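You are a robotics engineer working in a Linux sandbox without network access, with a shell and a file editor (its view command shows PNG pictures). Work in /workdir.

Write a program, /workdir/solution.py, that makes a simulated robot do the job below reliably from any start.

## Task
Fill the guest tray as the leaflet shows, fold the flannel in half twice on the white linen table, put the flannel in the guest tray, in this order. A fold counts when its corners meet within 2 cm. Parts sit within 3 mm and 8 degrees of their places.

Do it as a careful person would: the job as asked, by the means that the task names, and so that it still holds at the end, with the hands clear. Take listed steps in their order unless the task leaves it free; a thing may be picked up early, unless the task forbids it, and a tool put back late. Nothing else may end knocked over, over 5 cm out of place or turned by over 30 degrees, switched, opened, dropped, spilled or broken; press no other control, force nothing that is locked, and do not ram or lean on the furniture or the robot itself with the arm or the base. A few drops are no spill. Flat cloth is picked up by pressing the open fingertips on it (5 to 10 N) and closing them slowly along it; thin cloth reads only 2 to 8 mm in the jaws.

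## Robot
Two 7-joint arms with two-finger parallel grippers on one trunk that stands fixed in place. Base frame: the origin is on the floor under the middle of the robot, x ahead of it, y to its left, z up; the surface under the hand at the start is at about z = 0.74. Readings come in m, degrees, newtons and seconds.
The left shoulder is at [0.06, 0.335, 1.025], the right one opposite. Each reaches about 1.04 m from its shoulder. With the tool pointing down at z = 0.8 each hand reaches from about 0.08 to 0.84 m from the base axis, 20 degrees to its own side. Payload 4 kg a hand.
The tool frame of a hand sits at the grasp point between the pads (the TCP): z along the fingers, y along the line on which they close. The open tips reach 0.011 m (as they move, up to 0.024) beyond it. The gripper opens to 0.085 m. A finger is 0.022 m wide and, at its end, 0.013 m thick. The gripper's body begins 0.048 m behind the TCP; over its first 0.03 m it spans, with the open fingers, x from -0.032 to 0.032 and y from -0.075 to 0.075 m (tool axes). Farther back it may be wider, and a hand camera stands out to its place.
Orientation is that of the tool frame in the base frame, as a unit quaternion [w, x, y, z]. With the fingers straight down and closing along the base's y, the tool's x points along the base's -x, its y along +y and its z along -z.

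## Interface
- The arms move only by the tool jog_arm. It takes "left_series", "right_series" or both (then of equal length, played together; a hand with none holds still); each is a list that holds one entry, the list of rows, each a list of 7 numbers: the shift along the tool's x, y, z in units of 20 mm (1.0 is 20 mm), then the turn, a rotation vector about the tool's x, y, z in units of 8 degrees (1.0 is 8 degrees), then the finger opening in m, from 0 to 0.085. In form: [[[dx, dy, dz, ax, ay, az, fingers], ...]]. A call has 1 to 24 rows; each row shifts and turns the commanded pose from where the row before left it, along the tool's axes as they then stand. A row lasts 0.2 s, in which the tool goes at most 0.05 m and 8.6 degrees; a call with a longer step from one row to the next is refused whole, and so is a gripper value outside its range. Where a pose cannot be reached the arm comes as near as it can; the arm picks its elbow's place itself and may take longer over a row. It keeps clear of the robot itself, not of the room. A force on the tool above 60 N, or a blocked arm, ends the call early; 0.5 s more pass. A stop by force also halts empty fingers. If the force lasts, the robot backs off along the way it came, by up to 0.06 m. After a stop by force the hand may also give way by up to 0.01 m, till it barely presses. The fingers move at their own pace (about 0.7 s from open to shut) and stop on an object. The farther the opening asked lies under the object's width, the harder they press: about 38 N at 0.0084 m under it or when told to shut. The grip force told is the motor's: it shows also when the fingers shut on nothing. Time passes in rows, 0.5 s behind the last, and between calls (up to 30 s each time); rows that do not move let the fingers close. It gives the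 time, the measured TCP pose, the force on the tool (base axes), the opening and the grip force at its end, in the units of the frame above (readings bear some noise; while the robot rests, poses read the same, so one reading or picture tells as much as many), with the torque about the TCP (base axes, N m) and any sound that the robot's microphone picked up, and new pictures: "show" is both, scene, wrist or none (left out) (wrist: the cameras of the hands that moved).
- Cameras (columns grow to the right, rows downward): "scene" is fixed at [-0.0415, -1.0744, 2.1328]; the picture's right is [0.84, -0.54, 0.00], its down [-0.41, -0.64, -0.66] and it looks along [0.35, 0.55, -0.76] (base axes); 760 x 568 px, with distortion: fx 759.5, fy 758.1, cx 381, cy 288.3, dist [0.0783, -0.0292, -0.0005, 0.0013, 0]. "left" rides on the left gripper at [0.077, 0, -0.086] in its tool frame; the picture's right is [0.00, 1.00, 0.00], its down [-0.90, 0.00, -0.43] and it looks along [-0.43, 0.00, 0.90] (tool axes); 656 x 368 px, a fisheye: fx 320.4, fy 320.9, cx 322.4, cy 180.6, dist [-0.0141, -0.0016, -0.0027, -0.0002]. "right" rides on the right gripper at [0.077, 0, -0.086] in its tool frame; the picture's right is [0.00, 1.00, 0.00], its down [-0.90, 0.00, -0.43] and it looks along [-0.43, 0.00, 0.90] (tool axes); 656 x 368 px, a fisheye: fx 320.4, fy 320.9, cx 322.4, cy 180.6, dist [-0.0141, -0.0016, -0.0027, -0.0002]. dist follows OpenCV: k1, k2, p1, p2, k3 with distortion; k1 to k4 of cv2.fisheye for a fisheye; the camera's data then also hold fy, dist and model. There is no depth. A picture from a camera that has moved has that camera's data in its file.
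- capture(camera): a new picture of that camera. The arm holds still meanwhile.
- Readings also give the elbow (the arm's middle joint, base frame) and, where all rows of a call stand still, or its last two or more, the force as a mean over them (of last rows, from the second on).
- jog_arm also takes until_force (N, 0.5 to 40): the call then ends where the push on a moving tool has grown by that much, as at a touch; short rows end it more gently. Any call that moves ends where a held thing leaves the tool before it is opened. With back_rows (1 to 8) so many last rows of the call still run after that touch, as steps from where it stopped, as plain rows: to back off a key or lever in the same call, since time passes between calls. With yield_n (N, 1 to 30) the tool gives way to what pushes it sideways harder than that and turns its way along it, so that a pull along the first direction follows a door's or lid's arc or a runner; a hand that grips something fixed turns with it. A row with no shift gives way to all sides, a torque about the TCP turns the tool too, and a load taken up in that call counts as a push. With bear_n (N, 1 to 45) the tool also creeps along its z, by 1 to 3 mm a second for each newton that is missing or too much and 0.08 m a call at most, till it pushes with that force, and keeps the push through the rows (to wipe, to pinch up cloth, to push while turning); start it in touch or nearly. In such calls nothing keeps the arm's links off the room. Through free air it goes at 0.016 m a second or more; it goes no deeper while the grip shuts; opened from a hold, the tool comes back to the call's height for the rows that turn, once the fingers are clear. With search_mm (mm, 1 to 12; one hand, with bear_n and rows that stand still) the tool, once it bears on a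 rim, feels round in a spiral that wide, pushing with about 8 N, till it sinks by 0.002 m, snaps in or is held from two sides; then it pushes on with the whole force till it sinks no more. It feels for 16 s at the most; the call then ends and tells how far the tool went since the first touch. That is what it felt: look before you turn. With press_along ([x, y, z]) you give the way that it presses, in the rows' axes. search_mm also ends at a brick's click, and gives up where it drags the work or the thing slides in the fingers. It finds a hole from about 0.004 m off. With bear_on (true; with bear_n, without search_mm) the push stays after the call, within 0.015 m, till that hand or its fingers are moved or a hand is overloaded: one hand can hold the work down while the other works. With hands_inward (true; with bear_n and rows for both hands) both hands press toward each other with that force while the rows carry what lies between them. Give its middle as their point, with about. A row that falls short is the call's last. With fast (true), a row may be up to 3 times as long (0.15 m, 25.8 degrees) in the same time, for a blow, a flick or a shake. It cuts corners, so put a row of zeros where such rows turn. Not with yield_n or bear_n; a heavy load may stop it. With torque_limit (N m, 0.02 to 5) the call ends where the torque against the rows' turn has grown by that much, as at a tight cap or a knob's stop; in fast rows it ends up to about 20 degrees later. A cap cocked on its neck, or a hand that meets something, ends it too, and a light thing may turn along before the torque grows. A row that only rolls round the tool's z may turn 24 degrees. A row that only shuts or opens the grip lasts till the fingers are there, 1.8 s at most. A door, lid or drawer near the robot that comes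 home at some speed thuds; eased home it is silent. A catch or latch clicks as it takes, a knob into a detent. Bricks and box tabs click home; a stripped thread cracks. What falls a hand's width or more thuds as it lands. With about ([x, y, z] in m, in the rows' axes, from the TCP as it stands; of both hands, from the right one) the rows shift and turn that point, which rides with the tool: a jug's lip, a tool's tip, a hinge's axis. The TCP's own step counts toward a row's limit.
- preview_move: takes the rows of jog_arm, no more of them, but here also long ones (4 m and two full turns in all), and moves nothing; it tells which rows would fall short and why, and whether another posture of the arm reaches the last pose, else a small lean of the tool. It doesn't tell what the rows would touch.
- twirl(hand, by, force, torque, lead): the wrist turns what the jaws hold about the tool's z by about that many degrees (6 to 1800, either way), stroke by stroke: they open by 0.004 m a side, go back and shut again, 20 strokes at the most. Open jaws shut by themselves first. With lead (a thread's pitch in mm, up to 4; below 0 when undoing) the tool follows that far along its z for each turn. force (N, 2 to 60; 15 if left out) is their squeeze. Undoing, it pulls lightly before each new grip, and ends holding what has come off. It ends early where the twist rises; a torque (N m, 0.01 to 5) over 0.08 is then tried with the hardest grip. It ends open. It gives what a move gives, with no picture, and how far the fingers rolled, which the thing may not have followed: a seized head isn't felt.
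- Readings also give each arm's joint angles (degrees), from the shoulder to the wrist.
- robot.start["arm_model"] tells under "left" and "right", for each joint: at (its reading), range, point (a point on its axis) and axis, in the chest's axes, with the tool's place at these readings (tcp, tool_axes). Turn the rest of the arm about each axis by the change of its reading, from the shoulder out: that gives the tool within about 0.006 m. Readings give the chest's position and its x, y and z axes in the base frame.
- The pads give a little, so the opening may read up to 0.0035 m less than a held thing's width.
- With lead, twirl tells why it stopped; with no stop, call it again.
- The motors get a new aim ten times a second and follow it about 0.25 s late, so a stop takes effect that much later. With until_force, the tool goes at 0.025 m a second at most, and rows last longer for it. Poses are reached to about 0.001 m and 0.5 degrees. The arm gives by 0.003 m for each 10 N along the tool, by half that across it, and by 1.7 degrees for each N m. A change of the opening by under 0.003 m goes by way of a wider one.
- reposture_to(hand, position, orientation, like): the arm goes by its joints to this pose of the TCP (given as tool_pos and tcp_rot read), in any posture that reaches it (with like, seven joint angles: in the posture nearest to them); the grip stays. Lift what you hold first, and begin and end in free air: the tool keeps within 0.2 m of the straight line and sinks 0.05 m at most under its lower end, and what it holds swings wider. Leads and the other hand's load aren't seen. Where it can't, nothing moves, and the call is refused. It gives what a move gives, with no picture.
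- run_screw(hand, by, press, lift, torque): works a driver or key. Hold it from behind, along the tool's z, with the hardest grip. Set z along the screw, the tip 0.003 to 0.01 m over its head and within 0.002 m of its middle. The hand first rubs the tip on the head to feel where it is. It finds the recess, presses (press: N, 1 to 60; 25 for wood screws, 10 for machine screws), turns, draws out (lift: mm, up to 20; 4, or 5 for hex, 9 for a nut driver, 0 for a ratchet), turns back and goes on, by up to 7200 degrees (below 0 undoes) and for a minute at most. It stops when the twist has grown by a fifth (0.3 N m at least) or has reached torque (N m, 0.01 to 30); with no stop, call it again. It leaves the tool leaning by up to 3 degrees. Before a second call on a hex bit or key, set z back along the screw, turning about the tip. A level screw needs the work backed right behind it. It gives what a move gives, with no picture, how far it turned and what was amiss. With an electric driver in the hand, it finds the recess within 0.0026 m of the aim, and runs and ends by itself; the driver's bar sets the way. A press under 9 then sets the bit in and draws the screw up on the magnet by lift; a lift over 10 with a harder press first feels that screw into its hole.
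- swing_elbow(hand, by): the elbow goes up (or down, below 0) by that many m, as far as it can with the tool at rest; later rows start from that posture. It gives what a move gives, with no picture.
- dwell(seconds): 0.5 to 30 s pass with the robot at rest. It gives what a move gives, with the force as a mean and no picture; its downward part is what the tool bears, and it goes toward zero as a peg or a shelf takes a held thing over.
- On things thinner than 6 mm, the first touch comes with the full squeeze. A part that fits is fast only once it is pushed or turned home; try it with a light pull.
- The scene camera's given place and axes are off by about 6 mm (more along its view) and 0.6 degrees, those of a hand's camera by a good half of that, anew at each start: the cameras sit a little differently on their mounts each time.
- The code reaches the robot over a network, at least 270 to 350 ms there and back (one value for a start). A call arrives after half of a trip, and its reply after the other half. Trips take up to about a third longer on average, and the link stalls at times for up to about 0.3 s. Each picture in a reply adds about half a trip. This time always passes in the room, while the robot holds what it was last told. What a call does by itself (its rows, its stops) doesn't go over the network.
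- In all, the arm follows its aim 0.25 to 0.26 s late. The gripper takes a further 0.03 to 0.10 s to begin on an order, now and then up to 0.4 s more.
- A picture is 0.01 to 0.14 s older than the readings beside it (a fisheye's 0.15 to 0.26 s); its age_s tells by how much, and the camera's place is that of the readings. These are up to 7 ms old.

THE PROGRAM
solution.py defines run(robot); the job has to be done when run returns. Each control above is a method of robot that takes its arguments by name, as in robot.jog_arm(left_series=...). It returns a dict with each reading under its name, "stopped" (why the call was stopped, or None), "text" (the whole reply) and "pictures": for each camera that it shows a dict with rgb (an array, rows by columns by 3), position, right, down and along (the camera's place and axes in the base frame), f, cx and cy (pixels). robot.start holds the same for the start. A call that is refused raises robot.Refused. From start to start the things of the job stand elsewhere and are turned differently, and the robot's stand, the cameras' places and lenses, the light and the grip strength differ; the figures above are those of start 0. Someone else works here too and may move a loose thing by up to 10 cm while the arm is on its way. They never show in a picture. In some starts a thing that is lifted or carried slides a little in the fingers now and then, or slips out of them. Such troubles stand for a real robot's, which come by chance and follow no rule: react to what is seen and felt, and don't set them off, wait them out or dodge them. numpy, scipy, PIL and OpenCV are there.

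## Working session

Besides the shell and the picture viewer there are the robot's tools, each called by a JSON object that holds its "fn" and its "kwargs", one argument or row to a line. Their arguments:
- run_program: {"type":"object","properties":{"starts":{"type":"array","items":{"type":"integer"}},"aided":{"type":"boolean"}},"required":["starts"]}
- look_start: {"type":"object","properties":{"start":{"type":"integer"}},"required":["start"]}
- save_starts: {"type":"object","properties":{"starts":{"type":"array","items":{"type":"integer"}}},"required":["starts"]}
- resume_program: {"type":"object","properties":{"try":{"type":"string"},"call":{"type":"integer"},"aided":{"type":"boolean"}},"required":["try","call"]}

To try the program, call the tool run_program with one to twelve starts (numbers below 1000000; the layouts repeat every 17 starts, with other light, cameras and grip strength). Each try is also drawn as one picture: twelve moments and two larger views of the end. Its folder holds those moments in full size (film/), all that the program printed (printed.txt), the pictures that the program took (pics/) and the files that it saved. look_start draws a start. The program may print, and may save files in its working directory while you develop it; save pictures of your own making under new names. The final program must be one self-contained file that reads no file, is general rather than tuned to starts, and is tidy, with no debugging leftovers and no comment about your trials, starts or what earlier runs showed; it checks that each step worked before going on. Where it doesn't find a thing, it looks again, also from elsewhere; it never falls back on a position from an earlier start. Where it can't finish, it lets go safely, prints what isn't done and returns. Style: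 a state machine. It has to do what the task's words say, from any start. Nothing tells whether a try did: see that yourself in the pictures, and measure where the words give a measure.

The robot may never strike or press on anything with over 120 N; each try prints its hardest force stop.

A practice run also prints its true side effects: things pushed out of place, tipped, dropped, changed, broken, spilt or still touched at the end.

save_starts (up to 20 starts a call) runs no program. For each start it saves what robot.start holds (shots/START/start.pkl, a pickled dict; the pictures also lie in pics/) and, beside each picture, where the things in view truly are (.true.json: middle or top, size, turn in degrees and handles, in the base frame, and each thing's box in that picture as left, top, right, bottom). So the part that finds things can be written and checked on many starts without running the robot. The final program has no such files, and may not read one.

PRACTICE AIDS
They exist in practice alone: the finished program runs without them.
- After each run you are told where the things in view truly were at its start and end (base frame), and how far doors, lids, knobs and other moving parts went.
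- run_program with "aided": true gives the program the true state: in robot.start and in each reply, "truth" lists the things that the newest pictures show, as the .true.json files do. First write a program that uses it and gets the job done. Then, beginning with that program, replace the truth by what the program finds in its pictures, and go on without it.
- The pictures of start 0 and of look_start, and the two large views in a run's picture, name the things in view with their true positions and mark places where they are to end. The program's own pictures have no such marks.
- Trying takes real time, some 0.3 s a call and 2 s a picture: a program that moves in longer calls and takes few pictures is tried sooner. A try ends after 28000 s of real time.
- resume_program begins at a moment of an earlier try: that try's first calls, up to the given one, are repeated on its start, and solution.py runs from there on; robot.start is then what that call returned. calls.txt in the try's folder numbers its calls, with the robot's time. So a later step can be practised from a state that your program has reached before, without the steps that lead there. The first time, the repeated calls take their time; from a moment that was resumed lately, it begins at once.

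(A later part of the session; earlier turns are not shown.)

```bash
cd /workdir; cat > tmp/tab.py <<'E'
import json,pickle,numpy as np
for i in range(17):
    T={}
    for c in ('scene','left','right'):
        for t in json.load(open(f'shots/{i}/pics/000_{c}.true.json'))['things']:
            T[t['name']+('_top' if 'top' in t else '')]=t
    s=pickle.load(open(f'shots/{i}/start.pkl','rb'))
    g=lambda k,a: T.get(k,{}).get(a)
    print(i,'table',g('white linen table_top','top'),g('white linen table_top','yaw'),'leaf',g('guest tray leaflet','centre'),'tray',g('guest tray','centre'),g('guest tray','yaw'),'L',s['left_tool_pos'],'R',s['right_tool_pos'])
    print('    fl',g('flannel','corners'),g('flannel','top_z'))
    print('    ',' '.join('%s(%.2f,%.2f,%d)'%(k.split()[-2][:4]+k.split()[-1][:3],*v['centre'][:2],v['yaw']) for k,v in T.items() if 'centre' in v and 'tray' not in k and k!='flannel'))
    p=s['pictures']
    print('     cam',p['scene']['position'],p['scene']['f'],[ p[h]['f'] for h in ('left','right')], s['chest position'][2])
E
python3 tmp/tab.py
```

```text
0 table [0.685, 0.05, 0.74] 90.0 leaf [0.929, 0.05, 0.873] tray [0.603, -0.04, 0.754] -71.0 L [0.5204, 0.156, 0.9846] R [0.4599, -0.2897, 1.0681]
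    fl [[0.527, 0.318, 0.76], [0.559, 0.087, 0.743], [0.753, 0.196, 0.749], [0.641, 0.295, 0.769]] 0.796
     soapdis(0.43,-0.26,-95) guessoa(0.39,-0.36,-47) rinstum(0.71,-0.28,-47) padjar(0.82,-0.26,97) jarlid(0.53,-0.51,-13) shambot(0.56,-0.40,-155) condbot(0.70,-0.46,71) lotibot(0.46,-0.40,4)
     cam [-0.0415 -1.0744  2.1328] 759.5 [320.4, 320.4] 1.0249
1 table [0.735, 0.15, 0.74] 90.0 leaf None tray [0.607, 0.129, 0.754] -81.0 L [0.5449, 0.3111, 0.9855] R [0.5151, -0.1733, 0.9946]
    fl [[0.524, 0.313, 0.743], [0.735, 0.301, 0.746], [0.654, 0.488, 0.754], [0.588, 0.529, 0.768]] 0.792
     soapdis(0.52,-0.07,154) guessoa(0.52,-0.33,-117) rinstum(0.66,-0.31,76) padjar(0.53,-0.20,12) jarlid(0.65,-0.22,53) shambot(0.42,-0.18,-32) condbot(0.71,-0.04,101) lotibot(0.42,-0.11,-143)
     cam [ 0.2705 -0.8611  1.7205] 759.5 [320.4, 320.4] 1.0249
2 table [0.685, 0.15, 0.74] 90.0 leaf [0.892, 0.073, 0.873] tray [0.564, -0.002, 0.754] 85.0 L [0.5034, 0.2047, 1.0051] R [0.4793, -0.256, 1.0366]
    fl [[0.501, 0.548, 0.743], [0.463, 0.29, 0.743], [0.635, 0.288, 0.745], [0.573, 0.509, 0.749]] 0.792
     soapdis(0.61,-0.22,42) guessoa(0.56,-0.34,40) rinstum(0.48,-0.19,-141) padjar(0.44,-0.39,-78) jarlid(0.64,-0.32,-17) shambot(0.71,-0.20,-87) condbot(0.46,-0.32,-45) lotibot(0.77,-0.25,-142)
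     cam [0.1264 0.8143 1.3674] 696.5 [320.4, 320.4] 1.0247
3 table [0.685, 0.1, 0.74] 90.0 leaf None tray [0.59, 0.012, 0.754] -111.0 L [0.4989, 0.2157, 1.0179] R [0.4773, -0.2597, 1.0086]
    fl [[0.405, 0.375, 0.752], [0.413, 0.155, 0.778], [0.614, 0.204, 0.745], [0.468, 0.358, 0.766]] 0.807
     soapdis(0.48,-0.32,-70) guessoa(0.44,-0.19,3) rinstum(0.61,-0.24,103) padjar(0.37,-0.26,-107) jarlid(0.67,-0.34,117) shambot(0.59,-0.32,-176) condbot(0.69,-0.26,40) lotibot(0.73,-0.40,-11)
     cam [-0.0244 -1.0045  2.1861] 759.5 [320.4, 320.4] 1.0249
4 table [0.785, -0.05, 0.74] 90.0 leaf None tray [0.714, -0.116, 0.754] -78.0 L [0.5415, 0.0436, 1.0858] R [0.5385, -0.3673, 1.0044]
    fl [[0.551, 0.255, 0.746], [0.503, 0.024, 0.743], [0.704, 0.023, 0.746], [0.61, 0.221, 0.756]] 0.791
     soapdis(0.64,-0.35,-90) guessoa(0.59,-0.48,9) rinstum(0.78,-0.46,20) padjar(0.55,-0.36,18) jarlid(0.79,-0.34,-149) shambot(0.48,-0.49,140) condbot(0.69,-0.48,81) lotibot(0.62,-0.57,48)
     cam [ 0.4205 -0.7755  1.5856] 593.5 [320.4, 320.4] 1.0248
5 table [0.735, 0.0, 0.74] 90.0 leaf None tray [0.614, -0.087, 0.754] 75.0 L [0.4532, 0.0776, 1.0425] R [0.4509, -0.3035, 1.0511]
    fl [[0.538, 0.339, 0.745], [0.494, 0.116, 0.743], [0.69, 0.111, 0.744], [0.611, 0.297, 0.743]] 0.798
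     soapdis(0.47,-0.34,-18) guessoa(0.60,-0.55,-155) rinstum(0.92,-0.33,-111) padjar(0.57,-0.34,11) jarlid(0.74,-0.43,-160) shambot(0.80,-0.35,-140) condbot(0.65,-0.36,55) lotibot(0.58,-0.42,169)
     cam [-0.0501  1.6817  1.9398] 759.5 [320.4, 320.4] 1.0248
6 table [0.735, 0.1, 0.74] 90.0 leaf None tray [0.642, 0.013, 0.754] 64.0 L [0.5076, 0.1936, 0.9937] R [0.2946, -0.5863, 1.0762]
    fl [[0.551, 0.483, 0.743], [0.528, 0.224, 0.743], [0.693, 0.227, 0.743], [0.624, 0.444, 0.747]] 0.79
     soapdis(0.46,-0.22,-20) guessoa(0.44,-0.31,-32) rinstum(0.64,-0.41,-144) padjar(0.55,-0.48,169) jarlid(0.73,-0.23,88) shambot(0.51,-0.40,161) condbot(0.80,-0.39,117) lotibot(0.57,-0.19,113)
     cam [ 0.2454 -0.6333  1.7396] 648.7 [320.4, 320.4] 1.0248
7 table [0.685, 0.15, 0.74] 90.0 leaf None tray [0.564, 0.1, 0.754] -89.0 L [0.475, 0.2643, 1.0232] R [0.5243, -0.1417, 0.9851]
    fl [[0.46, 0.509, 0.764], [0.459, 0.281, 0.743], [0.638, 0.313, 0.748], [0.553, 0.474, 0.764]] 0.798
     soapdis(0.56,-0.20,-100) guessoa(0.45,-0.23,111) rinstum(0.53,-0.38,-83) padjar(0.44,-0.34,152) jarlid(0.64,-0.13,137) shambot(0.44,-0.43,-172) condbot(0.86,-0.30,162) lotibot(0.41,-0.11,-39)
     cam [-0.158  -0.8395  2.2059] 759.5 [320.4, 320.4] 1.0248
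8 table [0.685, -0.05, 0.74] 90.0 leaf None tray [0.605, -0.124, 0.754] -72.0 L [0.5424, 0.0316, 1.0834] R [0.2888, -0.7467, 0.9798]
    fl [[0.413, 0.196, 0.758], [0.419, -0.034, 0.743], [0.613, 0.008, 0.747], [0.494, 0.177, 0.743]] 0.8
     soapdis(0.55,-0.34,-160) guessoa(0.42,-0.41,-66) rinstum(0.53,-0.45,99) padjar(0.41,-0.56,98) jarlid(0.83,-0.33,-29) shambot(0.35,-0.47,103) condbot(0.67,-0.42,94) lotibot(0.40,-0.35,-89)
     cam [0.2544 0.6218 1.4028] 711.8 [320.4, 320.4] 1.0249
9 table [0.685, 0.15, 0.74] 90.0 leaf [0.902, 0.098, 0.873] tray [0.563, 0.08, 0.754] -109.0 L [0.512, 0.1823, 1.0174] R [0.4893, -0.2367, 1.0106]
    fl [[0.55, 0.524, 0.759], [0.496, 0.3, 0.743], [0.716, 0.313, 0.747], [0.622, 0.485, 0.755]] 0.794
     soapdis(0.42,-0.15,-29) guessoa(0.65,-0.34,111) rinstum(0.57,-0.17,-116) padjar(0.82,-0.24,41) jarlid(0.70,-0.20,172) shambot(0.59,-0.36,9) condbot(0.51,-0.33,112) lotibot(0.41,-0.25,104)
     cam [-0.0659 -0.732   2.2838] 759.5 [320.4, 320.4] 1.0247
10 table [0.735, 0.1, 0.74] 90.0 leaf None tray [0.61, -0.04, 0.754] -89.0 L [0.4308, 0.161, 1.0837] R [0.4055, -0.2168, 1.0851]
    fl [[0.534, 0.423, 0.753], [0.599, 0.196, 0.743], [0.757, 0.278, 0.749], [0.613, 0.42, 0.759]] 0.793
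     soapdis(0.52,-0.21,70) guessoa(0.51,-0.37,-166) rinstum(0.87,-0.32,-167) padjar(0.57,-0.45,-130) jarlid(0.69,-0.23,-103) shambot(0.77,-0.32,60) condbot(0.58,-0.35,81) lotibot(0.76,-0.41,-88)
     cam [0.4458 0.552  1.634 ] 444.9 [320.4, 320.4] 1.0249
11 table [0.735, -0.05, 0.74] 90.0 leaf None tray [0.601, -0.127, 0.754] 86.0 L [0.3755, 0.0225, 1.0212] R [0.4683, -0.417, 1.0257]
    fl [[0.488, 0.312, 0.749], [0.471, 0.079, 0.743], [0.687, 0.139, 0.745], [0.624, 0.242, 0.743]] 0.801
     soapdis(0.48,-0.38,-88) guessoa(0.54,-0.51,-166) rinstum(0.74,-0.52,-176) padjar(0.68,-0.38,-163) jarlid(0.63,-0.51,3) shambot(0.43,-0.59,120) condbot(0.56,-0.39,-174) lotibot(0.47,-0.46,19)
     cam [0.4103 0.1735 1.7485] 513.1 [320.4, 320.4] 1.0248
12 table [0.685, 0.05, 0.74] 90.0 leaf [0.908, -0.036, 0.873] tray [0.568, -0.06, 0.754] -103.0 L [0.5337, 0.1021, 0.9912] R [0.4658, -0.2804, 1.0533]
    fl [[0.443, 0.211, 0.743], [0.614, 0.156, 0.745], [0.604, 0.369, 0.743], [0.547, 0.424, 0.751]] 0.796
     soapdis(0.40,-0.27,-120) guessoa(0.60,-0.38,-165) rinstum(0.76,-0.34,121) padjar(0.67,-0.45,61) jarlid(0.52,-0.30,18) shambot(0.38,-0.38,162) condbot(0.59,-0.23,-31) lotibot(0.63,-0.30,-94)
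     cam [ 0.0199 -0.9659  1.6418] 759.5 [320.4, 320.4] 1.0247
13 table [0.685, 0.1, 0.74] 90.0 leaf [0.919, 0.167, 0.873] tray [0.595, 0.039, 0.754] -84.0 L [0.5283, 0.1275, 0.9914] R [0.4654, -0.2808, 1.0708]
    fl [[0.46, 0.454, 0.758], [0.516, 0.238, 0.743], [0.682, 0.308, 0.743], [0.541, 0.462, 0.744]] 0.799
     soapdis(0.55,-0.15,25) guessoa(0.48,-0.25,5) rinstum(0.67,-0.29,176) padjar(0.80,-0.34,59) jarlid(0.66,-0.15,85) shambot(0.44,-0.48,57) condbot(0.61,-0.29,85) lotibot(0.55,-0.44,151)
     cam [0.3272 0.6714 1.492 ] 500.4 [320.4, 320.4] 1.0249
14 table [0.685, 0.05, 0.74] 90.0 leaf None tray [0.588, -0.033, 0.754] -90.0 L [0.4321, 0.1573, 1.0699] R [0.4668, -0.2786, 1.0146]
    fl [[0.542, 0.413, 0.743], [0.566, 0.153, 0.743], [0.729, 0.196, 0.743], [0.605, 0.393, 0.745]] 0.795
     soapdis(0.39,-0.20,-8) guessoa(0.43,-0.45,-154) rinstum(0.63,-0.34,-85) padjar(0.75,-0.40,24) jarlid(0.48,-0.20,-6) shambot(0.63,-0.26,81) condbot(0.53,-0.36,97) lotibot(0.41,-0.34,-82)
     cam [0.2843 0.7063 1.4535] 564.3 [320.4, 320.4] 1.0248
15 table [0.785, 0.15, 0.74] 90.0 leaf None tray [0.699, 0.113, 0.754] -93.0 L [0.4786, 0.2571, 1.0847] R [0.4933, -0.2283, 0.9955]
    fl [[0.54, 0.48, 0.758], [0.533, 0.25, 0.743], [0.743, 0.291, 0.745], [0.619, 0.454, 0.743]] 0.8
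     soapdis(0.52,-0.23,79) guessoa(0.51,-0.37,-49) rinstum(0.84,-0.16,173) padjar(0.93,-0.33,160) jarlid(0.75,-0.07,40) shambot(0.44,-0.26,-151) condbot(0.56,-0.13,72) lotibot(0.74,-0.23,146)
     cam [ 0.4754 -0.5051  1.6848] 530.7 [320.4, 320.4] 1.0248
16 table [0.685, 0.15, 0.74] 90.0 leaf None tray [0.535, 0.115, 0.754] -100.0 L [0.4932, 0.2284, 0.9896] R [0.4173, -0.6393, 1.0049]
    fl [[0.407, 0.303, 0.743], [0.582, 0.265, 0.744], [0.558, 0.496, 0.744], [0.513, 0.543, 0.743]] 0.794
     soapdis(0.46,-0.23,-102) guessoa(0.70,-0.36,136) rinstum(0.50,-0.33,-87) padjar(0.78,-0.28,18) jarlid(0.41,-0.40,75) shambot(0.48,-0.43,-137) condbot(0.67,-0.20,141) lotibot(0.53,-0.13,55)
     cam [ 0.1016 -0.8654  1.4128] 725.2 [320.4, 320.4] 1.0247
```

View /workdir/runs/002_start8/pics/000_scene.png

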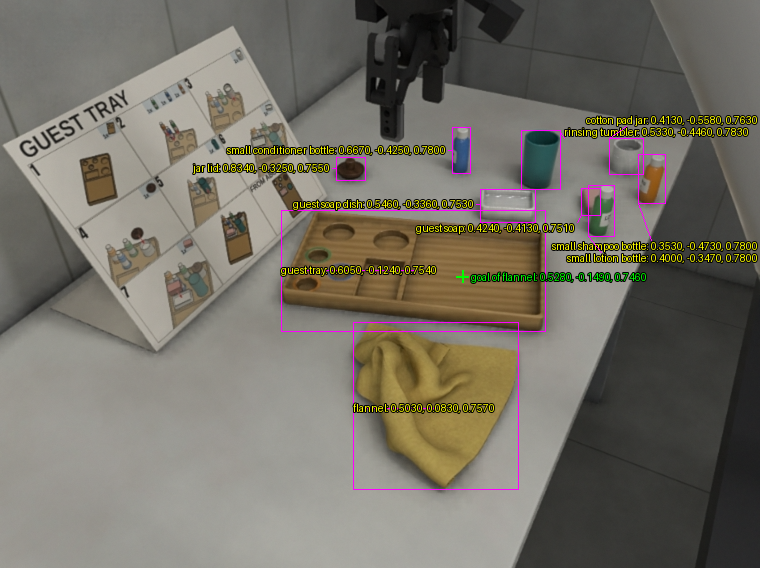

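```bash
mkdir -p /workdir/dev; cd /workdir; cat > dev/lib0.py <<'E'
import time, pickle
import numpy as np, cv2
from scipy.spatial.transform import Rotation as Rot

def quat_to_R(q):
    return Rot.from_quat([q[1], q[2], q[3], q[0]]).as_matrix()
def R_to_quat(R):
    x, y, z, w = Rot.from_matrix(R).as_quat()
    return [float(w), float(x), float(y), float(z)]
DOWN = np.diag([-1., 1., -1.])
def rz(a): return Rot.from_euler('z', a, degrees=True).as_matrix()
def ry(a): return Rot.from_euler('y', a, degrees=True).as_matrix()
def rx(a): return Rot.from_euler('x', a, degrees=True).as_matrix()
def down(yaw=0., pitch=0.):
    "pitch>0 points the fingers forward (away from the camera side)"
    return rz(yaw) @ ry(-pitch) @ DOWN

class Bot:
    def __init__(s, robot):
        s.r = robot; s.last = robot.start; s.grip = {h: min(.085, robot.start[h + '_finger_gap']) for h in ('left', 'right')}
        s.log = []
    def pose(s, h):
        return np.array(s.last[h + '_tool_pos']), quat_to_R(s.last[h + '_tcp_rot'])
    def rows(s, p, R, way, g, step=.04, turn=8.):
        out = []
        for w in way:
            p1, R1 = np.array(w[0], float), w[1]
            g = w[2] if len(w) > 2 else g
            rv = Rot.from_matrix(R.T @ R1).as_rotvec()
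            n = max(1, int(np.ceil(max(np.linalg.norm(p1 - p) / step, np.degrees(np.linalg.norm(rv)) / turn) - 1e-9)))
            d = (p1 - p) / n
            for i in range(n):
                out.append([*(R.T @ d / .02), *(np.degrees(rv) / n / 8), g])
                R = R @ Rot.from_rotvec(rv / n).as_matrix()
            p = p1
        return [[float(v) for v in r] for r in out], g
    def go(s, h, way, step=.04, turn=8., show='none', **kw):
        p, R = s.pose(h)
        rows, s.grip[h] = s.rows(p, R, way, s.grip[h], step, turn)
        for i in range(0, len(rows), 24):
            last = i + 24 >= len(rows)
            s.last = s.r.jog_arm(**{h + '_series': [rows[i:i + 24]]}, **({'show': show} if last and show != 'none' else {}), **kw)
            if s.last['stopped']: print('stopped', s.last['stopped']); break
        p, R = s.pose(h)
        print('t %.1f %s at %s err %s rot %.1f F %s gap %.4f q %s' % (s.last['t'], h, p.round(4), ((p - way[-1][0]) * 1000).round(1), np.degrees(Rot.from_matrix(R.T @ way[-1][1]).magnitude()), s.last[h + '_contact_force'], s.last[h + '_finger_gap'], s.last[h + '_joint angles']))
        return s.last
E
cat dev/lib0.py - > solution.py <<'E'

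def run(robot):
    b = Bot(robot)
    T = {t['name'] + ('_top' if 'top' in t else ''): t for t in robot.start['truth']} if isinstance(robot.start.get('truth'), list) else None
    print(repr(robot.start.get('truth'))[:3000])
    print([m for m in dir(robot) if not m.startswith('_')])
    b.go('left', [([.45, .4, 1.05], down())])
    # leaflet centre 0.929,0.05,0.873
    R = down(0, 30)
    cam = np.array([.077, 0, -.086]); al = R @ np.array([-.43, 0, .9])
    for (cx, cy, cz, d) in [(.91, .05, .88, .30), (.95, -.07, .93, .19), (.95, .05, .93, .19), (.95, .17, .93, .19), (.89, .17, .84, .19), (.89, .05, .84, .19), (.89, -.07, .84, .19)]:
        p = np.array([cx, cy, cz]) - al * d - R @ cam
        r = b.go('right', [(p, R)], show='wrist')
    print(r['text'])
    for (x, y, z) in [(.6, -.04, .95), (.68, -.01, .85), (.64, -.01, .82)]:
        r = b.go('right', [([x, y, z], down(19, -15))], show='wrist')
    r = robot.capture(camera='scene')
    print(r.keys(), r['text'])
E
```

```text
(no output)
```

{"fn": "run_program", "kwargs": {
  "starts": [0],
  "aided": true
}}

```text
start 0: the program ran to its end; ended at 23 s after 12 calls; force stops 0; side effects: none; picture: runs/003_start0/film.png
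truly, at the start (base frame, m): guest tray middle [0.603, -0.04, 0.754], turned -71.0 degrees; guest soap dish middle [0.428, -0.256, 0.753], turned -95.0 degrees; guest soap middle [0.385, -0.364, 0.751], turned -47.0 degrees; rinsing tumbler middle [0.707, -0.283, 0.783], turned -47.0 degrees; cotton pad jar middle [0.825, -0.258, 0.763], turned 97.0 degrees; jar lid middle [0.529, -0.511, 0.755], turned -13.0 degrees; small shampoo bottle middle [0.563, -0.401, 0.78], turned -155.0 degrees; small conditioner bottle middle [0.699, -0.464, 0.78], turned 71.0 degrees; small lotion bottle middle [0.456, -0.4, 0.78], turned 4.0 degrees; flannel middle [0.632, 0.219, 0.758]; white linen table top [0.685, 0.05, 0.74], turned 90.0 degrees; guest tray top [0.527, -0.065, 0.746], turned -71.0 degrees; guest tray leaflet middle [0.929, 0.05, 0.873], turned -90.0 degrees
truly, at the end (base frame, m): guest tray middle [0.603, -0.04, 0.754], turned -71.0 degrees; guest soap dish middle [0.428, -0.256, 0.753], turned -95.0 degrees; guest soap middle [0.385, -0.364, 0.751], turned -47.0 degrees; rinsing tumbler middle [0.707, -0.283, 0.783], turned -47.0 degrees; cotton pad jar middle [0.825, -0.258, 0.763], turned 97.0 degrees; jar lid middle [0.529, -0.511, 0.755], turned -13.0 degrees; small shampoo bottle middle [0.563, -0.401, 0.78], turned -155.0 degrees; small conditioner bottle middle [0.699, -0.464, 0.78], turned 71.0 degrees; small lotion bottle middle [0.456, -0.4, 0.78], turned 4.0 degrees; flannel middle [0.632, 0.219, 0.758]; white linen table top [0.685, 0.05, 0.74], turned 90.0 degrees; guest tray top [0.527, -0.065, 0.746], turned -71.0 degrees; guest tray leaflet middle [0.929, 0.05, 0.873], turned -90.0 degrees
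2.4 left at [0.4509 0.3998 1.0485] err [ 0.9 -0.2 -1.5] rot 0.2 F [0.1, -0.4, 0.2] gap 0.0855 q [-46.9, 19.0, -49.9, 90.4, 14.7, 77.5, 175.2]
t 5.7 right at [0.7712 0.0487 1.0118] err [-1.8 -1.3 -1.5] rot 0.1 F [0.3, 0.6, -0.3] gap 0.0853 q [26.6, 63.9, -51.1, 22.4, 66.2, 79.4, 136.0]
t 7.4 right at [0.8223 0.0022 1.0085] err [-81.1  72.2   7.2] rot 0.3 F [-0.7, 0.0, -0.1] gap 0.0853 q [28.5, 70.5, -50.8, 1.1, 64.8, 82.0, 152.1]
t 8.6 right at [0.8241 0.0033 1.0076] err [-79.3 -46.7   6.3] rot 0.8 F [-0.3, -0.4, 0.1] gap 0.0853 q [27.9, 70.2, -50.9, 2.6, 64.6, 81.1, 151.2]
t 9.7 right at [0.8246 0.0053 1.007 ] err [ -78.8 -164.7    5.7] rot 0.9 F [0.0, 0.0, 0.5] gap 0.0853 q [28.3, 70.5, -50.8, 2.0, 64.6, 81.1, 151.4]
t 10.9 right at [0.825  0.0125 1.0021] err [ -18.4 -157.5   90.8] rot 1.2 F [0.0, -0.1, 0.0] gap 0.0853 q [29.2, 71.2, -50.2, 1.1, 64.8, 80.6, 151.1]
t 12.4 right at [0.8292 0.0246 0.9725] err [-14.2 -25.4  61.2] rot 1.2 F [-0.4, -0.3, 0.1] gap 0.0853 q [29.7, 73.5, -49.7, 1.4, 64.4, 78.4, 149.9]
t 14.3 right at [ 0.8424 -0.0701  0.9096] err [-1.  -0.1 -1.7] rot 0.6 F [0.1, -0.4, 0.8] gap 0.0853 q [10.4, 66.9, -47.9, 38.1, 63.5, 62.3, 136.6]
t: 14.3
left_tool_pos: [0.451, 0.3993, 1.0484]
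left_tcp_rot: [0.0, 0.0, 1.0, 0.0]
left_contact_force: [-0.2, 0.3, -0.1]
left_wrist_torque: [0.01, -0.02, -0.01]
left_finger_gap: 0.0855
left_gripper_force: 0.1
left_joint angles: [-46.7, 19.0, -49.8, 90.3, 14.8, 77.5, 175.1]
left_elbow: [0.1438, 0.4324, 1.4214]
right_tool_pos: [0.8424, -0.0701, 0.9096]
right_tcp_rot: [0.263, -0.001, 0.965, 0.002]
right_contact_force: [0.1, -0.4, 0.8]
right_wrist_torque: [-0.01, 0.02, 0.0]
right_finger_gap: 0.0853
right_gripper_force: 0.0
right_joint angles: [10.4, 66.9, -47.9, 38.1, 63.5, 62.3, 136.6]
right_elbow: [0.4404, -0.2679, 1.1937]
right joints allow a turn about the tool's z of: [330.0, -40.0]
chest position: [-0.0001, 0.0001, 1.0249]
chest axes: [[1.0, 0.0, 0.0001], [0.0, 1.0, 0.0], [-0.0001, 0.0, 1.0]]
t 17.0 right at [ 0.5997 -0.0383  0.9541] err [-0.3  1.7  4.1] rot 0.4 F [0.3, -0.3, -0.1] gap 0.0853 q [23.6, 69.0, -47.6, 12.1, 41.1, 117.4, 164.7]
t 18.6 right at [ 0.6043 -0.0371  0.9473] err [-75.7 -27.1  97.3] rot 0.5 F [-0.9, -0.3, 0.2] gap 0.0853 q [25.5, 70.5, -34.5, 7.3, 30.2, 118.6, 167.9]
t 22.4 right at [ 0.6237 -0.0213  0.8686] err [-16.3 -11.3  48.6] rot 0.5 F [-0.7, -0.3, 0.2] gap 0.0853 q [27.2, 79.1, -47.7, 1.6, 44.5, 114.5, 169.4]
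dict_keys(['stopped', 'text', 'taken', 'truth', 'pictures']) taken
```

```bash
cd /workdir; ls runs/003_start0 runs/003_start0/pics; cat runs/003_start0/calls.txt; head -c 4000 runs/003_start0/printed.txt | tail -c 1500; python3 -c "
import cv2,glob
fs=sorted(glob.glob('runs/003_start0/pics/*right.png'))
import numpy as np
ims=[cv2.imread(f) for f in fs[1:]]
print(fs)
a=[cv2.resize(cv2.rotate(i,cv2.ROTATE_180),None,fx=2.5,fy=2.5,interpolation=cv2.INTER_CUBIC) for i in ims]
cv2.imwrite('tmp/a.png',np.vstack([a[0],a[6]]))
cv2.imwrite('tmp/b.png',np.vstack([a[1],a[9]]))
"
```

```text
runs/003_start0:
calls.txt
film
film.png
pics
printed.txt
solution.py

runs/003_start0/pics:
000_left.json
000_left.png
000_right.json
000_right.png
000_scene.json
000_scene.png
002_right.json
002_right.png
004_right.json
004_right.png
005_right.json
005_right.png
006_right.json
006_right.png
007_right.json
007_right.png
008_right.json
008_right.png
010_right.json
010_right.png
011_right.json
011_right.png
012_right.json
012_right.png
014_right.json
014_right.png
015_scene.json
015_scene.png
1 2.4 s jog_arm
2 5.7 s jog_arm
3 7.4 s jog_arm
4 8.6 s jog_arm
5 9.7 s jog_arm
6 10.9 s jog_arm
7 12.4 s jog_arm
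8 14.3 s jog_arm
9 17.0 s jog_arm
10 18.6 s jog_arm
11 22.4 s jog_arm
12 22.9 s capture
, 0.0, 0.5] gap 0.0853 q [28.3, 70.5, -50.8, 2.0, 64.6, 81.1, 151.4]
t 10.9 right at [0.825  0.0125 1.0021] err [ -18.4 -157.5   90.8] rot 1.2 F [0.0, -0.1, 0.0] gap 0.0853 q [29.2, 71.2, -50.2, 1.1, 64.8, 80.6, 151.1]
t 12.4 right at [0.8292 0.0246 0.9725] err [-14.2 -25.4  61.2] rot 1.2 F [-0.4, -0.3, 0.1] gap 0.0853 q [29.7, 73.5, -49.7, 1.4, 64.4, 78.4, 149.9]
t 14.3 right at [ 0.8424 -0.0701  0.9096] err [-1.  -0.1 -1.7] rot 0.6 F [0.1, -0.4, 0.8] gap 0.0853 q [10.4, 66.9, -47.9, 38.1, 63.5, 62.3, 136.6]
t: 14.3
left_tool_pos: [0.451, 0.3993, 1.0484]
left_tcp_rot: [0.0, 0.0, 1.0, 0.0]
left_contact_force: [-0.2, 0.3, -0.1]
left_wrist_torque: [0.01, -0.02, -0.01]
left_finger_gap: 0.0855
left_gripper_force: 0.1
left_joint angles: [-46.7, 19.0, -49.8, 90.3, 14.8, 77.5, 175.1]
left_elbow: [0.1438, 0.4324, 1.4214]
right_tool_pos: [0.8424, -0.0701, 0.9096]
right_tcp_rot: [0.263, -0.001, 0.965, 0.002]
right_contact_force: [0.1, -0.4, 0.8]
right_wrist_torque: [-0.01, 0.02, 0.0]
right_finger_gap: 0.0853
right_gripper_force: 0.0
right_joint angles: [10.4, 66.9, -47.9, 38.1, 63.5, 62.3, 136.6]
right_elbow: [0.4404, -0.2679, 1.1937]
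right joints allow a turn about the tool's z of: [330.0, -40.0]
chest position: [-0.0001, 0.0001, 1.0249]
chest axes: [[1.0, 0.0, 0.0001], [0.0, 1.0, 0.0], [-0.0001, 0.0, 1.0]]
t 17.0 right at [ 0.5997 -0.0383  0.9541] err [-0.3  1.7  4.1] rot 0.4 F [0.3, -0.3, -0.1] gap 0.0853 q [23.6, 69.0, -47.6, 12.1, 41.1, 117.4, 164.7]
t 18.6 right at [ 0.6043 -0.03['runs/003_start0/pics/000_right.png', 'runs/003_start0/pics/002_right.png', 'runs/003_start0/pics/004_right.png', 'runs/003_start0/pics/005_right.png', 'runs/003_start0/pics/006_right.png', 'runs/003_start0/pics/007_right.png', 'runs/003_start0/pics/008_right.png', 'runs/003_start0/pics/010_right.png', 'runs/003_start0/pics/011_right.png', 'runs/003_start0/pics/012_right.png', 'runs/003_start0/pics/014_right.png']
```

View /workdir/tmp/a.png

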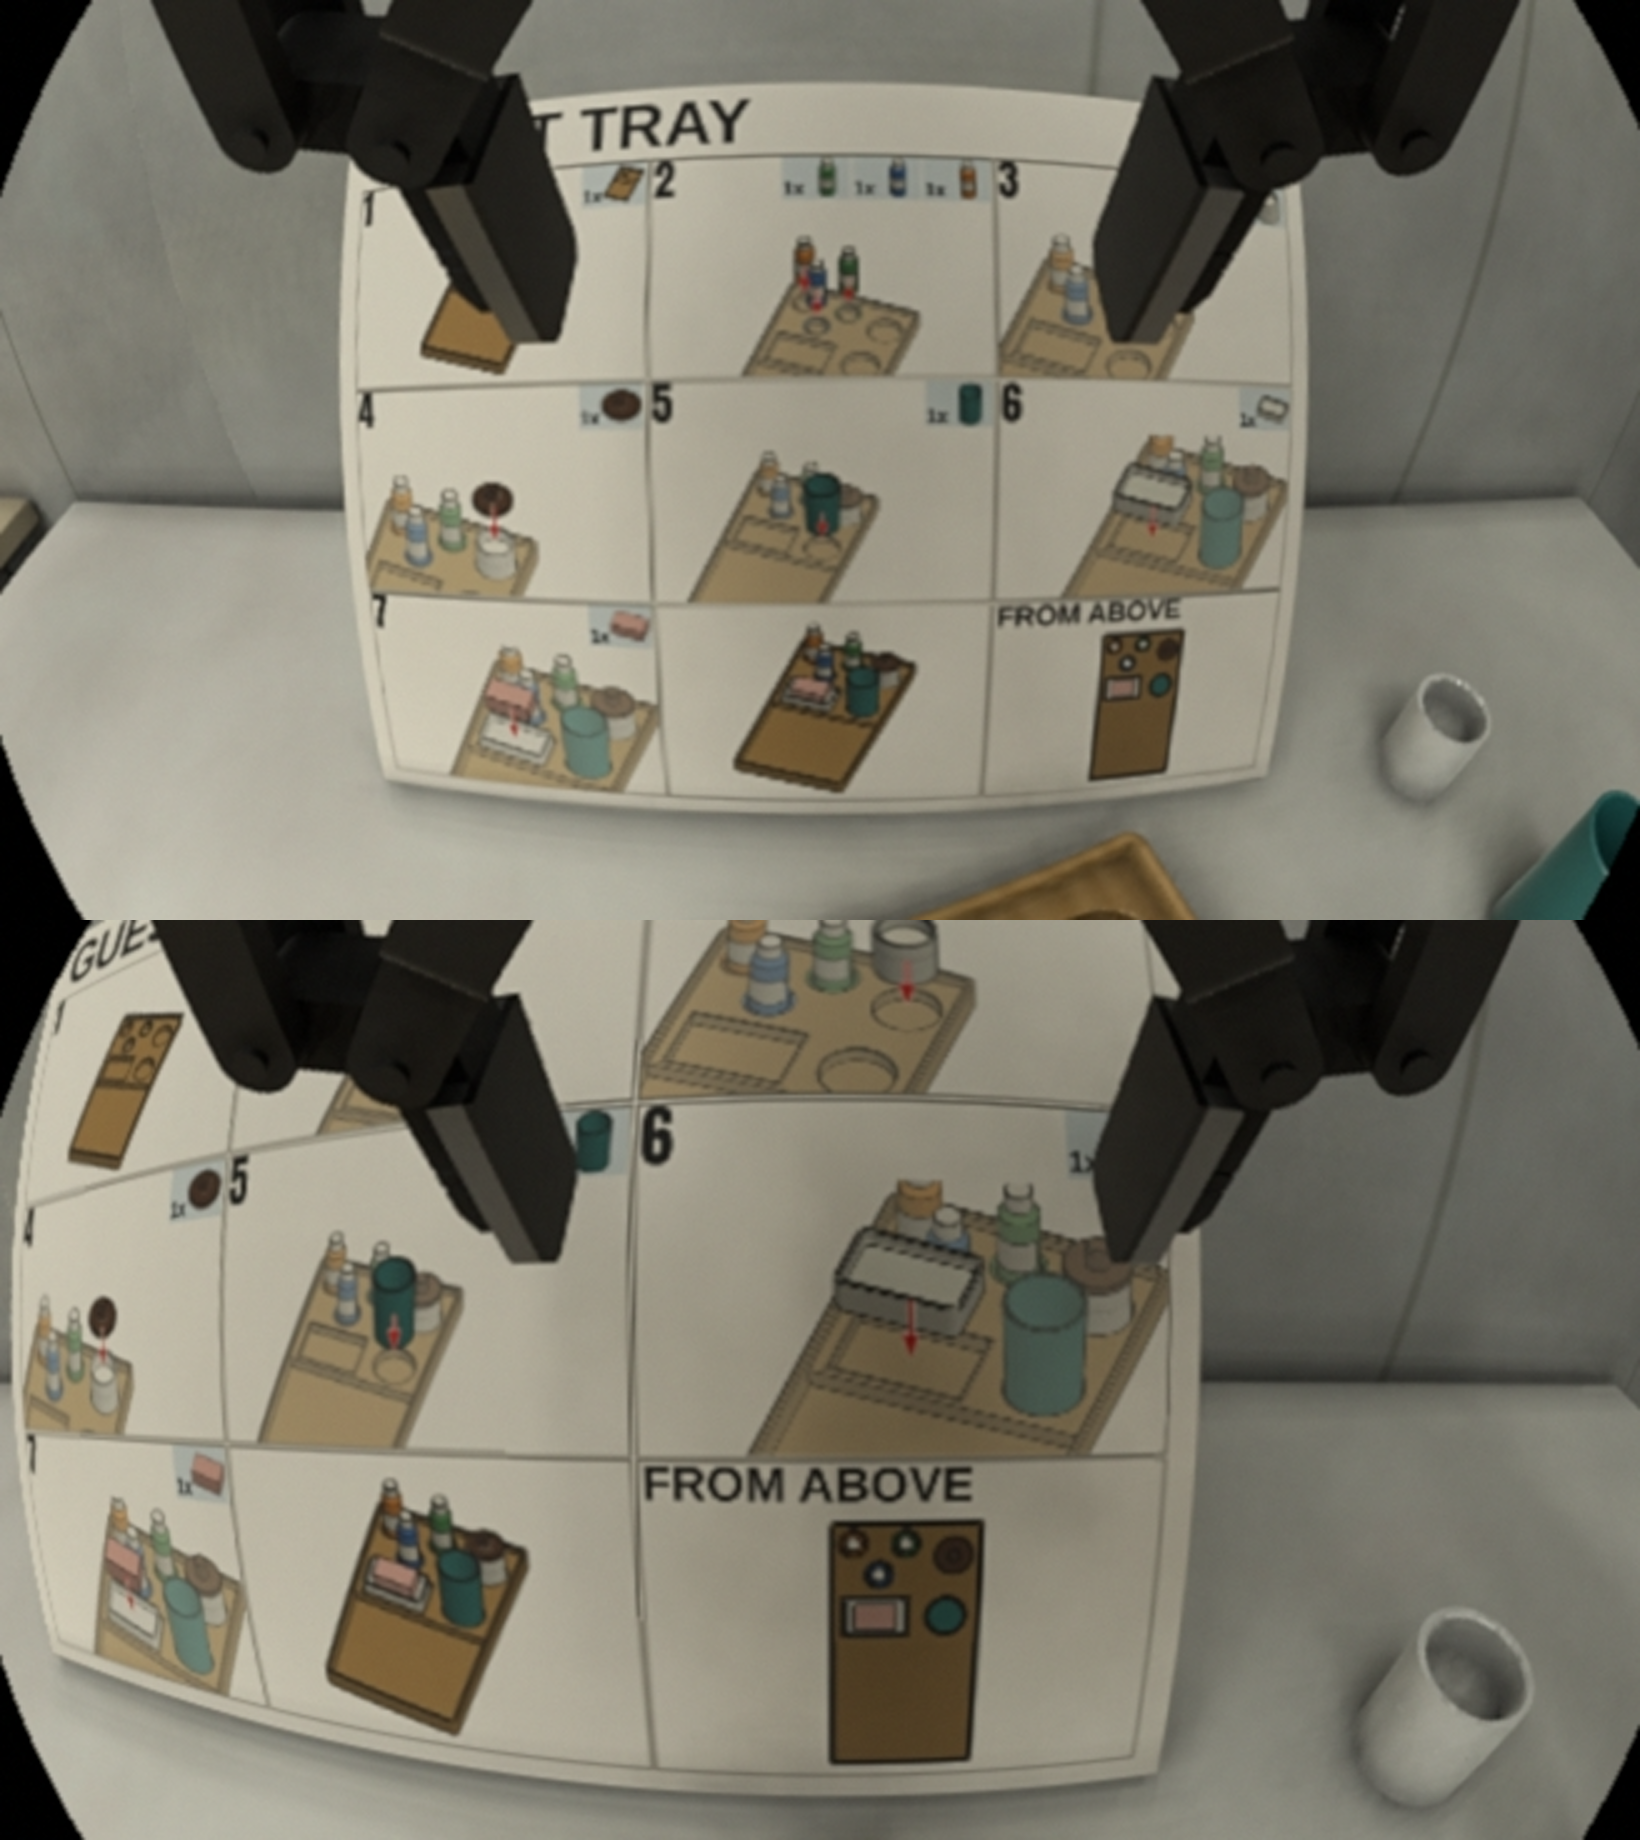

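```bash
cd /workdir; cat > dev/cam0.py <<'E'
import numpy as np, cv2, json, pickle
def project(c, P):
    P = np.asarray(P, float)
    Rm = np.array([c['right'], c['down'], c['along']], float)
    q = (P - np.asarray(c['position'])) @ Rm.T
    k = c['dist']
    if c['model'] == 'fisheye':
        r = np.hypot(q[..., 0], q[..., 1]) + 1e-12
        th = np.arctan2(r, q[..., 2]); t2 = th * th
        s = th * (1 + t2 * (k[0] + t2 * (k[1] + t2 * (k[2] + t2 * k[3])))) / r
        x, y = q[..., 0] * s, q[..., 1] * s
        bad = th > 1.3
    else:
        x, y = q[..., 0] / q[..., 2], q[..., 1] / q[..., 2]
        r2 = x * x + y * y
        bad = (q[..., 2] < 0) | (r2 > 1.5)
        s = 1 + r2 * (k[0] + r2 * (k[1] + r2 * k[4]))
        x, y = x * s + 2 * k[2] * x * y + k[3] * (r2 + 2 * x * x), y * s + k[2] * (r2 + 2 * y * y) + 2 * k[3] * x * y
    uv = np.stack([c['f'] * x + c['cx'], c['fy'] * y + c['cy']], -1)
    uv[bad] = -1e3
    return uv
def ortho(c, centre, z, w, h, res=.001, yaw=-90):
    "picture x = direction yaw; picture up = yaw+90"
    a = np.radians(yaw); ex = np.array([np.cos(a), np.sin(a)]); ey = np.array([-np.sin(a), np.cos(a)])
    u = (np.arange(int(w / res)) + .5) * res - w / 2; v = h / 2 - (np.arange(int(h / res)) + .5) * res
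    U, V = np.meshgrid(u, v)
    P = np.asarray(centre[:2]) + U[..., None] * ex + V[..., None] * ey
    uv = project(c, np.dstack([P, np.full(U.shape, z)])).astype(np.float32)
    f = lambda p: (int(round(((np.array(p[:2]) - centre[:2]) @ ex + w / 2) / res)), int(round((h / 2 - (np.array(p[:2]) - centre[:2]) @ ey) / res)))
    return cv2.remap(c['rgb'], uv[..., 0], uv[..., 1], cv2.INTER_CUBIC), f
def load(f):
    c = json.load(open(f[:-4] + '.json')); c['rgb'] = cv2.imread(f)[..., ::-1].copy(); return c
def truth(i):
    T = {}
    for c in ('scene', 'left', 'right'):
        for t in json.load(open(f'/workdir/shots/{i}/pics/000_{c}.true.json'))['things']:
            T[t['name'] + ('_top' if 'top' in t else '')] = t
    return T
def start(i): return pickle.load(open(f'/workdir/shots/{i}/start.pkl', 'rb'))
def save(n, im): cv2.imwrite('/workdir/tmp/' + n + '.png', np.ascontiguousarray(im[..., ::-1]))
def grid(ims, n):
    ims = list(ims) + [np.zeros_like(ims[0])] * (-len(ims) % n)
    return np.vstack([np.hstack(ims[i:i + n]) for i in range(0, len(ims), n)])
E
cat > tmp/v1.py <<'E'
import sys; sys.path.insert(0,'/workdir/dev')
from cam0 import *
ims=[]
for i in range(17):
    T=truth(i); s=start(i); C=np.array(T['flannel']['corners'])
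    im,f=ortho(s['pictures']['left'],C.mean(0),.745,.36,.36,.001)
    im=np.clip(im*(200/np.percentile(im,90)),0,255).astype(np.uint8)
    for k,c in enumerate(C):
        cv2.circle(im,f(c),3,(255,0,0),-1); cv2.putText(im,str(k),f(c),0,.6,(0,0,255),2)
    cv2.putText(im,str(i),(5,20),0,.7,(255,0,255),2)
    ims.append(im)
    print(i,[round(np.linalg.norm(C[k]-C[(k+1)%4]),3) for k in range(4)],[round(np.linalg.norm(C[k]-C[k+2]),3) for k in range(2)])
save('a',grid(ims,6))
E
python3 tmp/v1.py
```

```text
0 [np.float64(0.234), np.float64(0.223), np.float64(0.151), np.float64(0.117)] [np.float64(0.257), np.float64(0.225)]
1 [np.float64(0.211), np.float64(0.204), np.float64(0.079), np.float64(0.227)] [np.float64(0.218), np.float64(0.272)]
2 [np.float64(0.261), np.float64(0.172), np.float64(0.23), np.float64(0.082)] [np.float64(0.293), np.float64(0.245)]
3 [np.float64(0.222), np.float64(0.21), np.float64(0.213), np.float64(0.067)] [np.float64(0.27), np.float64(0.211)]
4 [np.float64(0.236), np.float64(0.201), np.float64(0.219), np.float64(0.069)] [np.float64(0.278), np.float64(0.225)]
5 [np.float64(0.227), np.float64(0.196), np.float64(0.202), np.float64(0.084)] [np.float64(0.274), np.float64(0.216)]
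6 [np.float64(0.26), np.float64(0.165), np.float64(0.228), np.float64(0.083)] [np.float64(0.293), np.float64(0.24)]
7 [np.float64(0.229), np.float64(0.182), np.float64(0.183), np.float64(0.099)] [np.float64(0.265), np.float64(0.216)]
8 [np.float64(0.231), np.float64(0.199), np.float64(0.207), np.float64(0.085)] [np.float64(0.275), np.float64(0.224)]
9 [np.float64(0.231), np.float64(0.22), np.float64(0.196), np.float64(0.082)] [np.float64(0.269), np.float64(0.224)]
10 [np.float64(0.236), np.float64(0.178), np.float64(0.202), np.float64(0.079)] [np.float64(0.266), np.float64(0.225)]
11 [np.float64(0.234), np.float64(0.224), np.float64(0.121), np.float64(0.153)] [np.float64(0.264), np.float64(0.224)]
12 [np.float64(0.18), np.float64(0.213), np.float64(0.08), np.float64(0.237)] [np.float64(0.226), np.float64(0.276)]
13 [np.float64(0.224), np.float64(0.18), np.float64(0.209), np.float64(0.083)] [np.float64(0.266), np.float64(0.225)]
14 [np.float64(0.261), np.float64(0.169), np.float64(0.233), np.float64(0.066)] [np.float64(0.286), np.float64(0.243)]
15 [np.float64(0.231), np.float64(0.214), np.float64(0.205), np.float64(0.085)] [np.float64(0.278), np.float64(0.221)]
16 [np.float64(0.179), np.float64(0.232), np.float64(0.065), np.float64(0.262)] [np.float64(0.245), np.float64(0.286)]
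```

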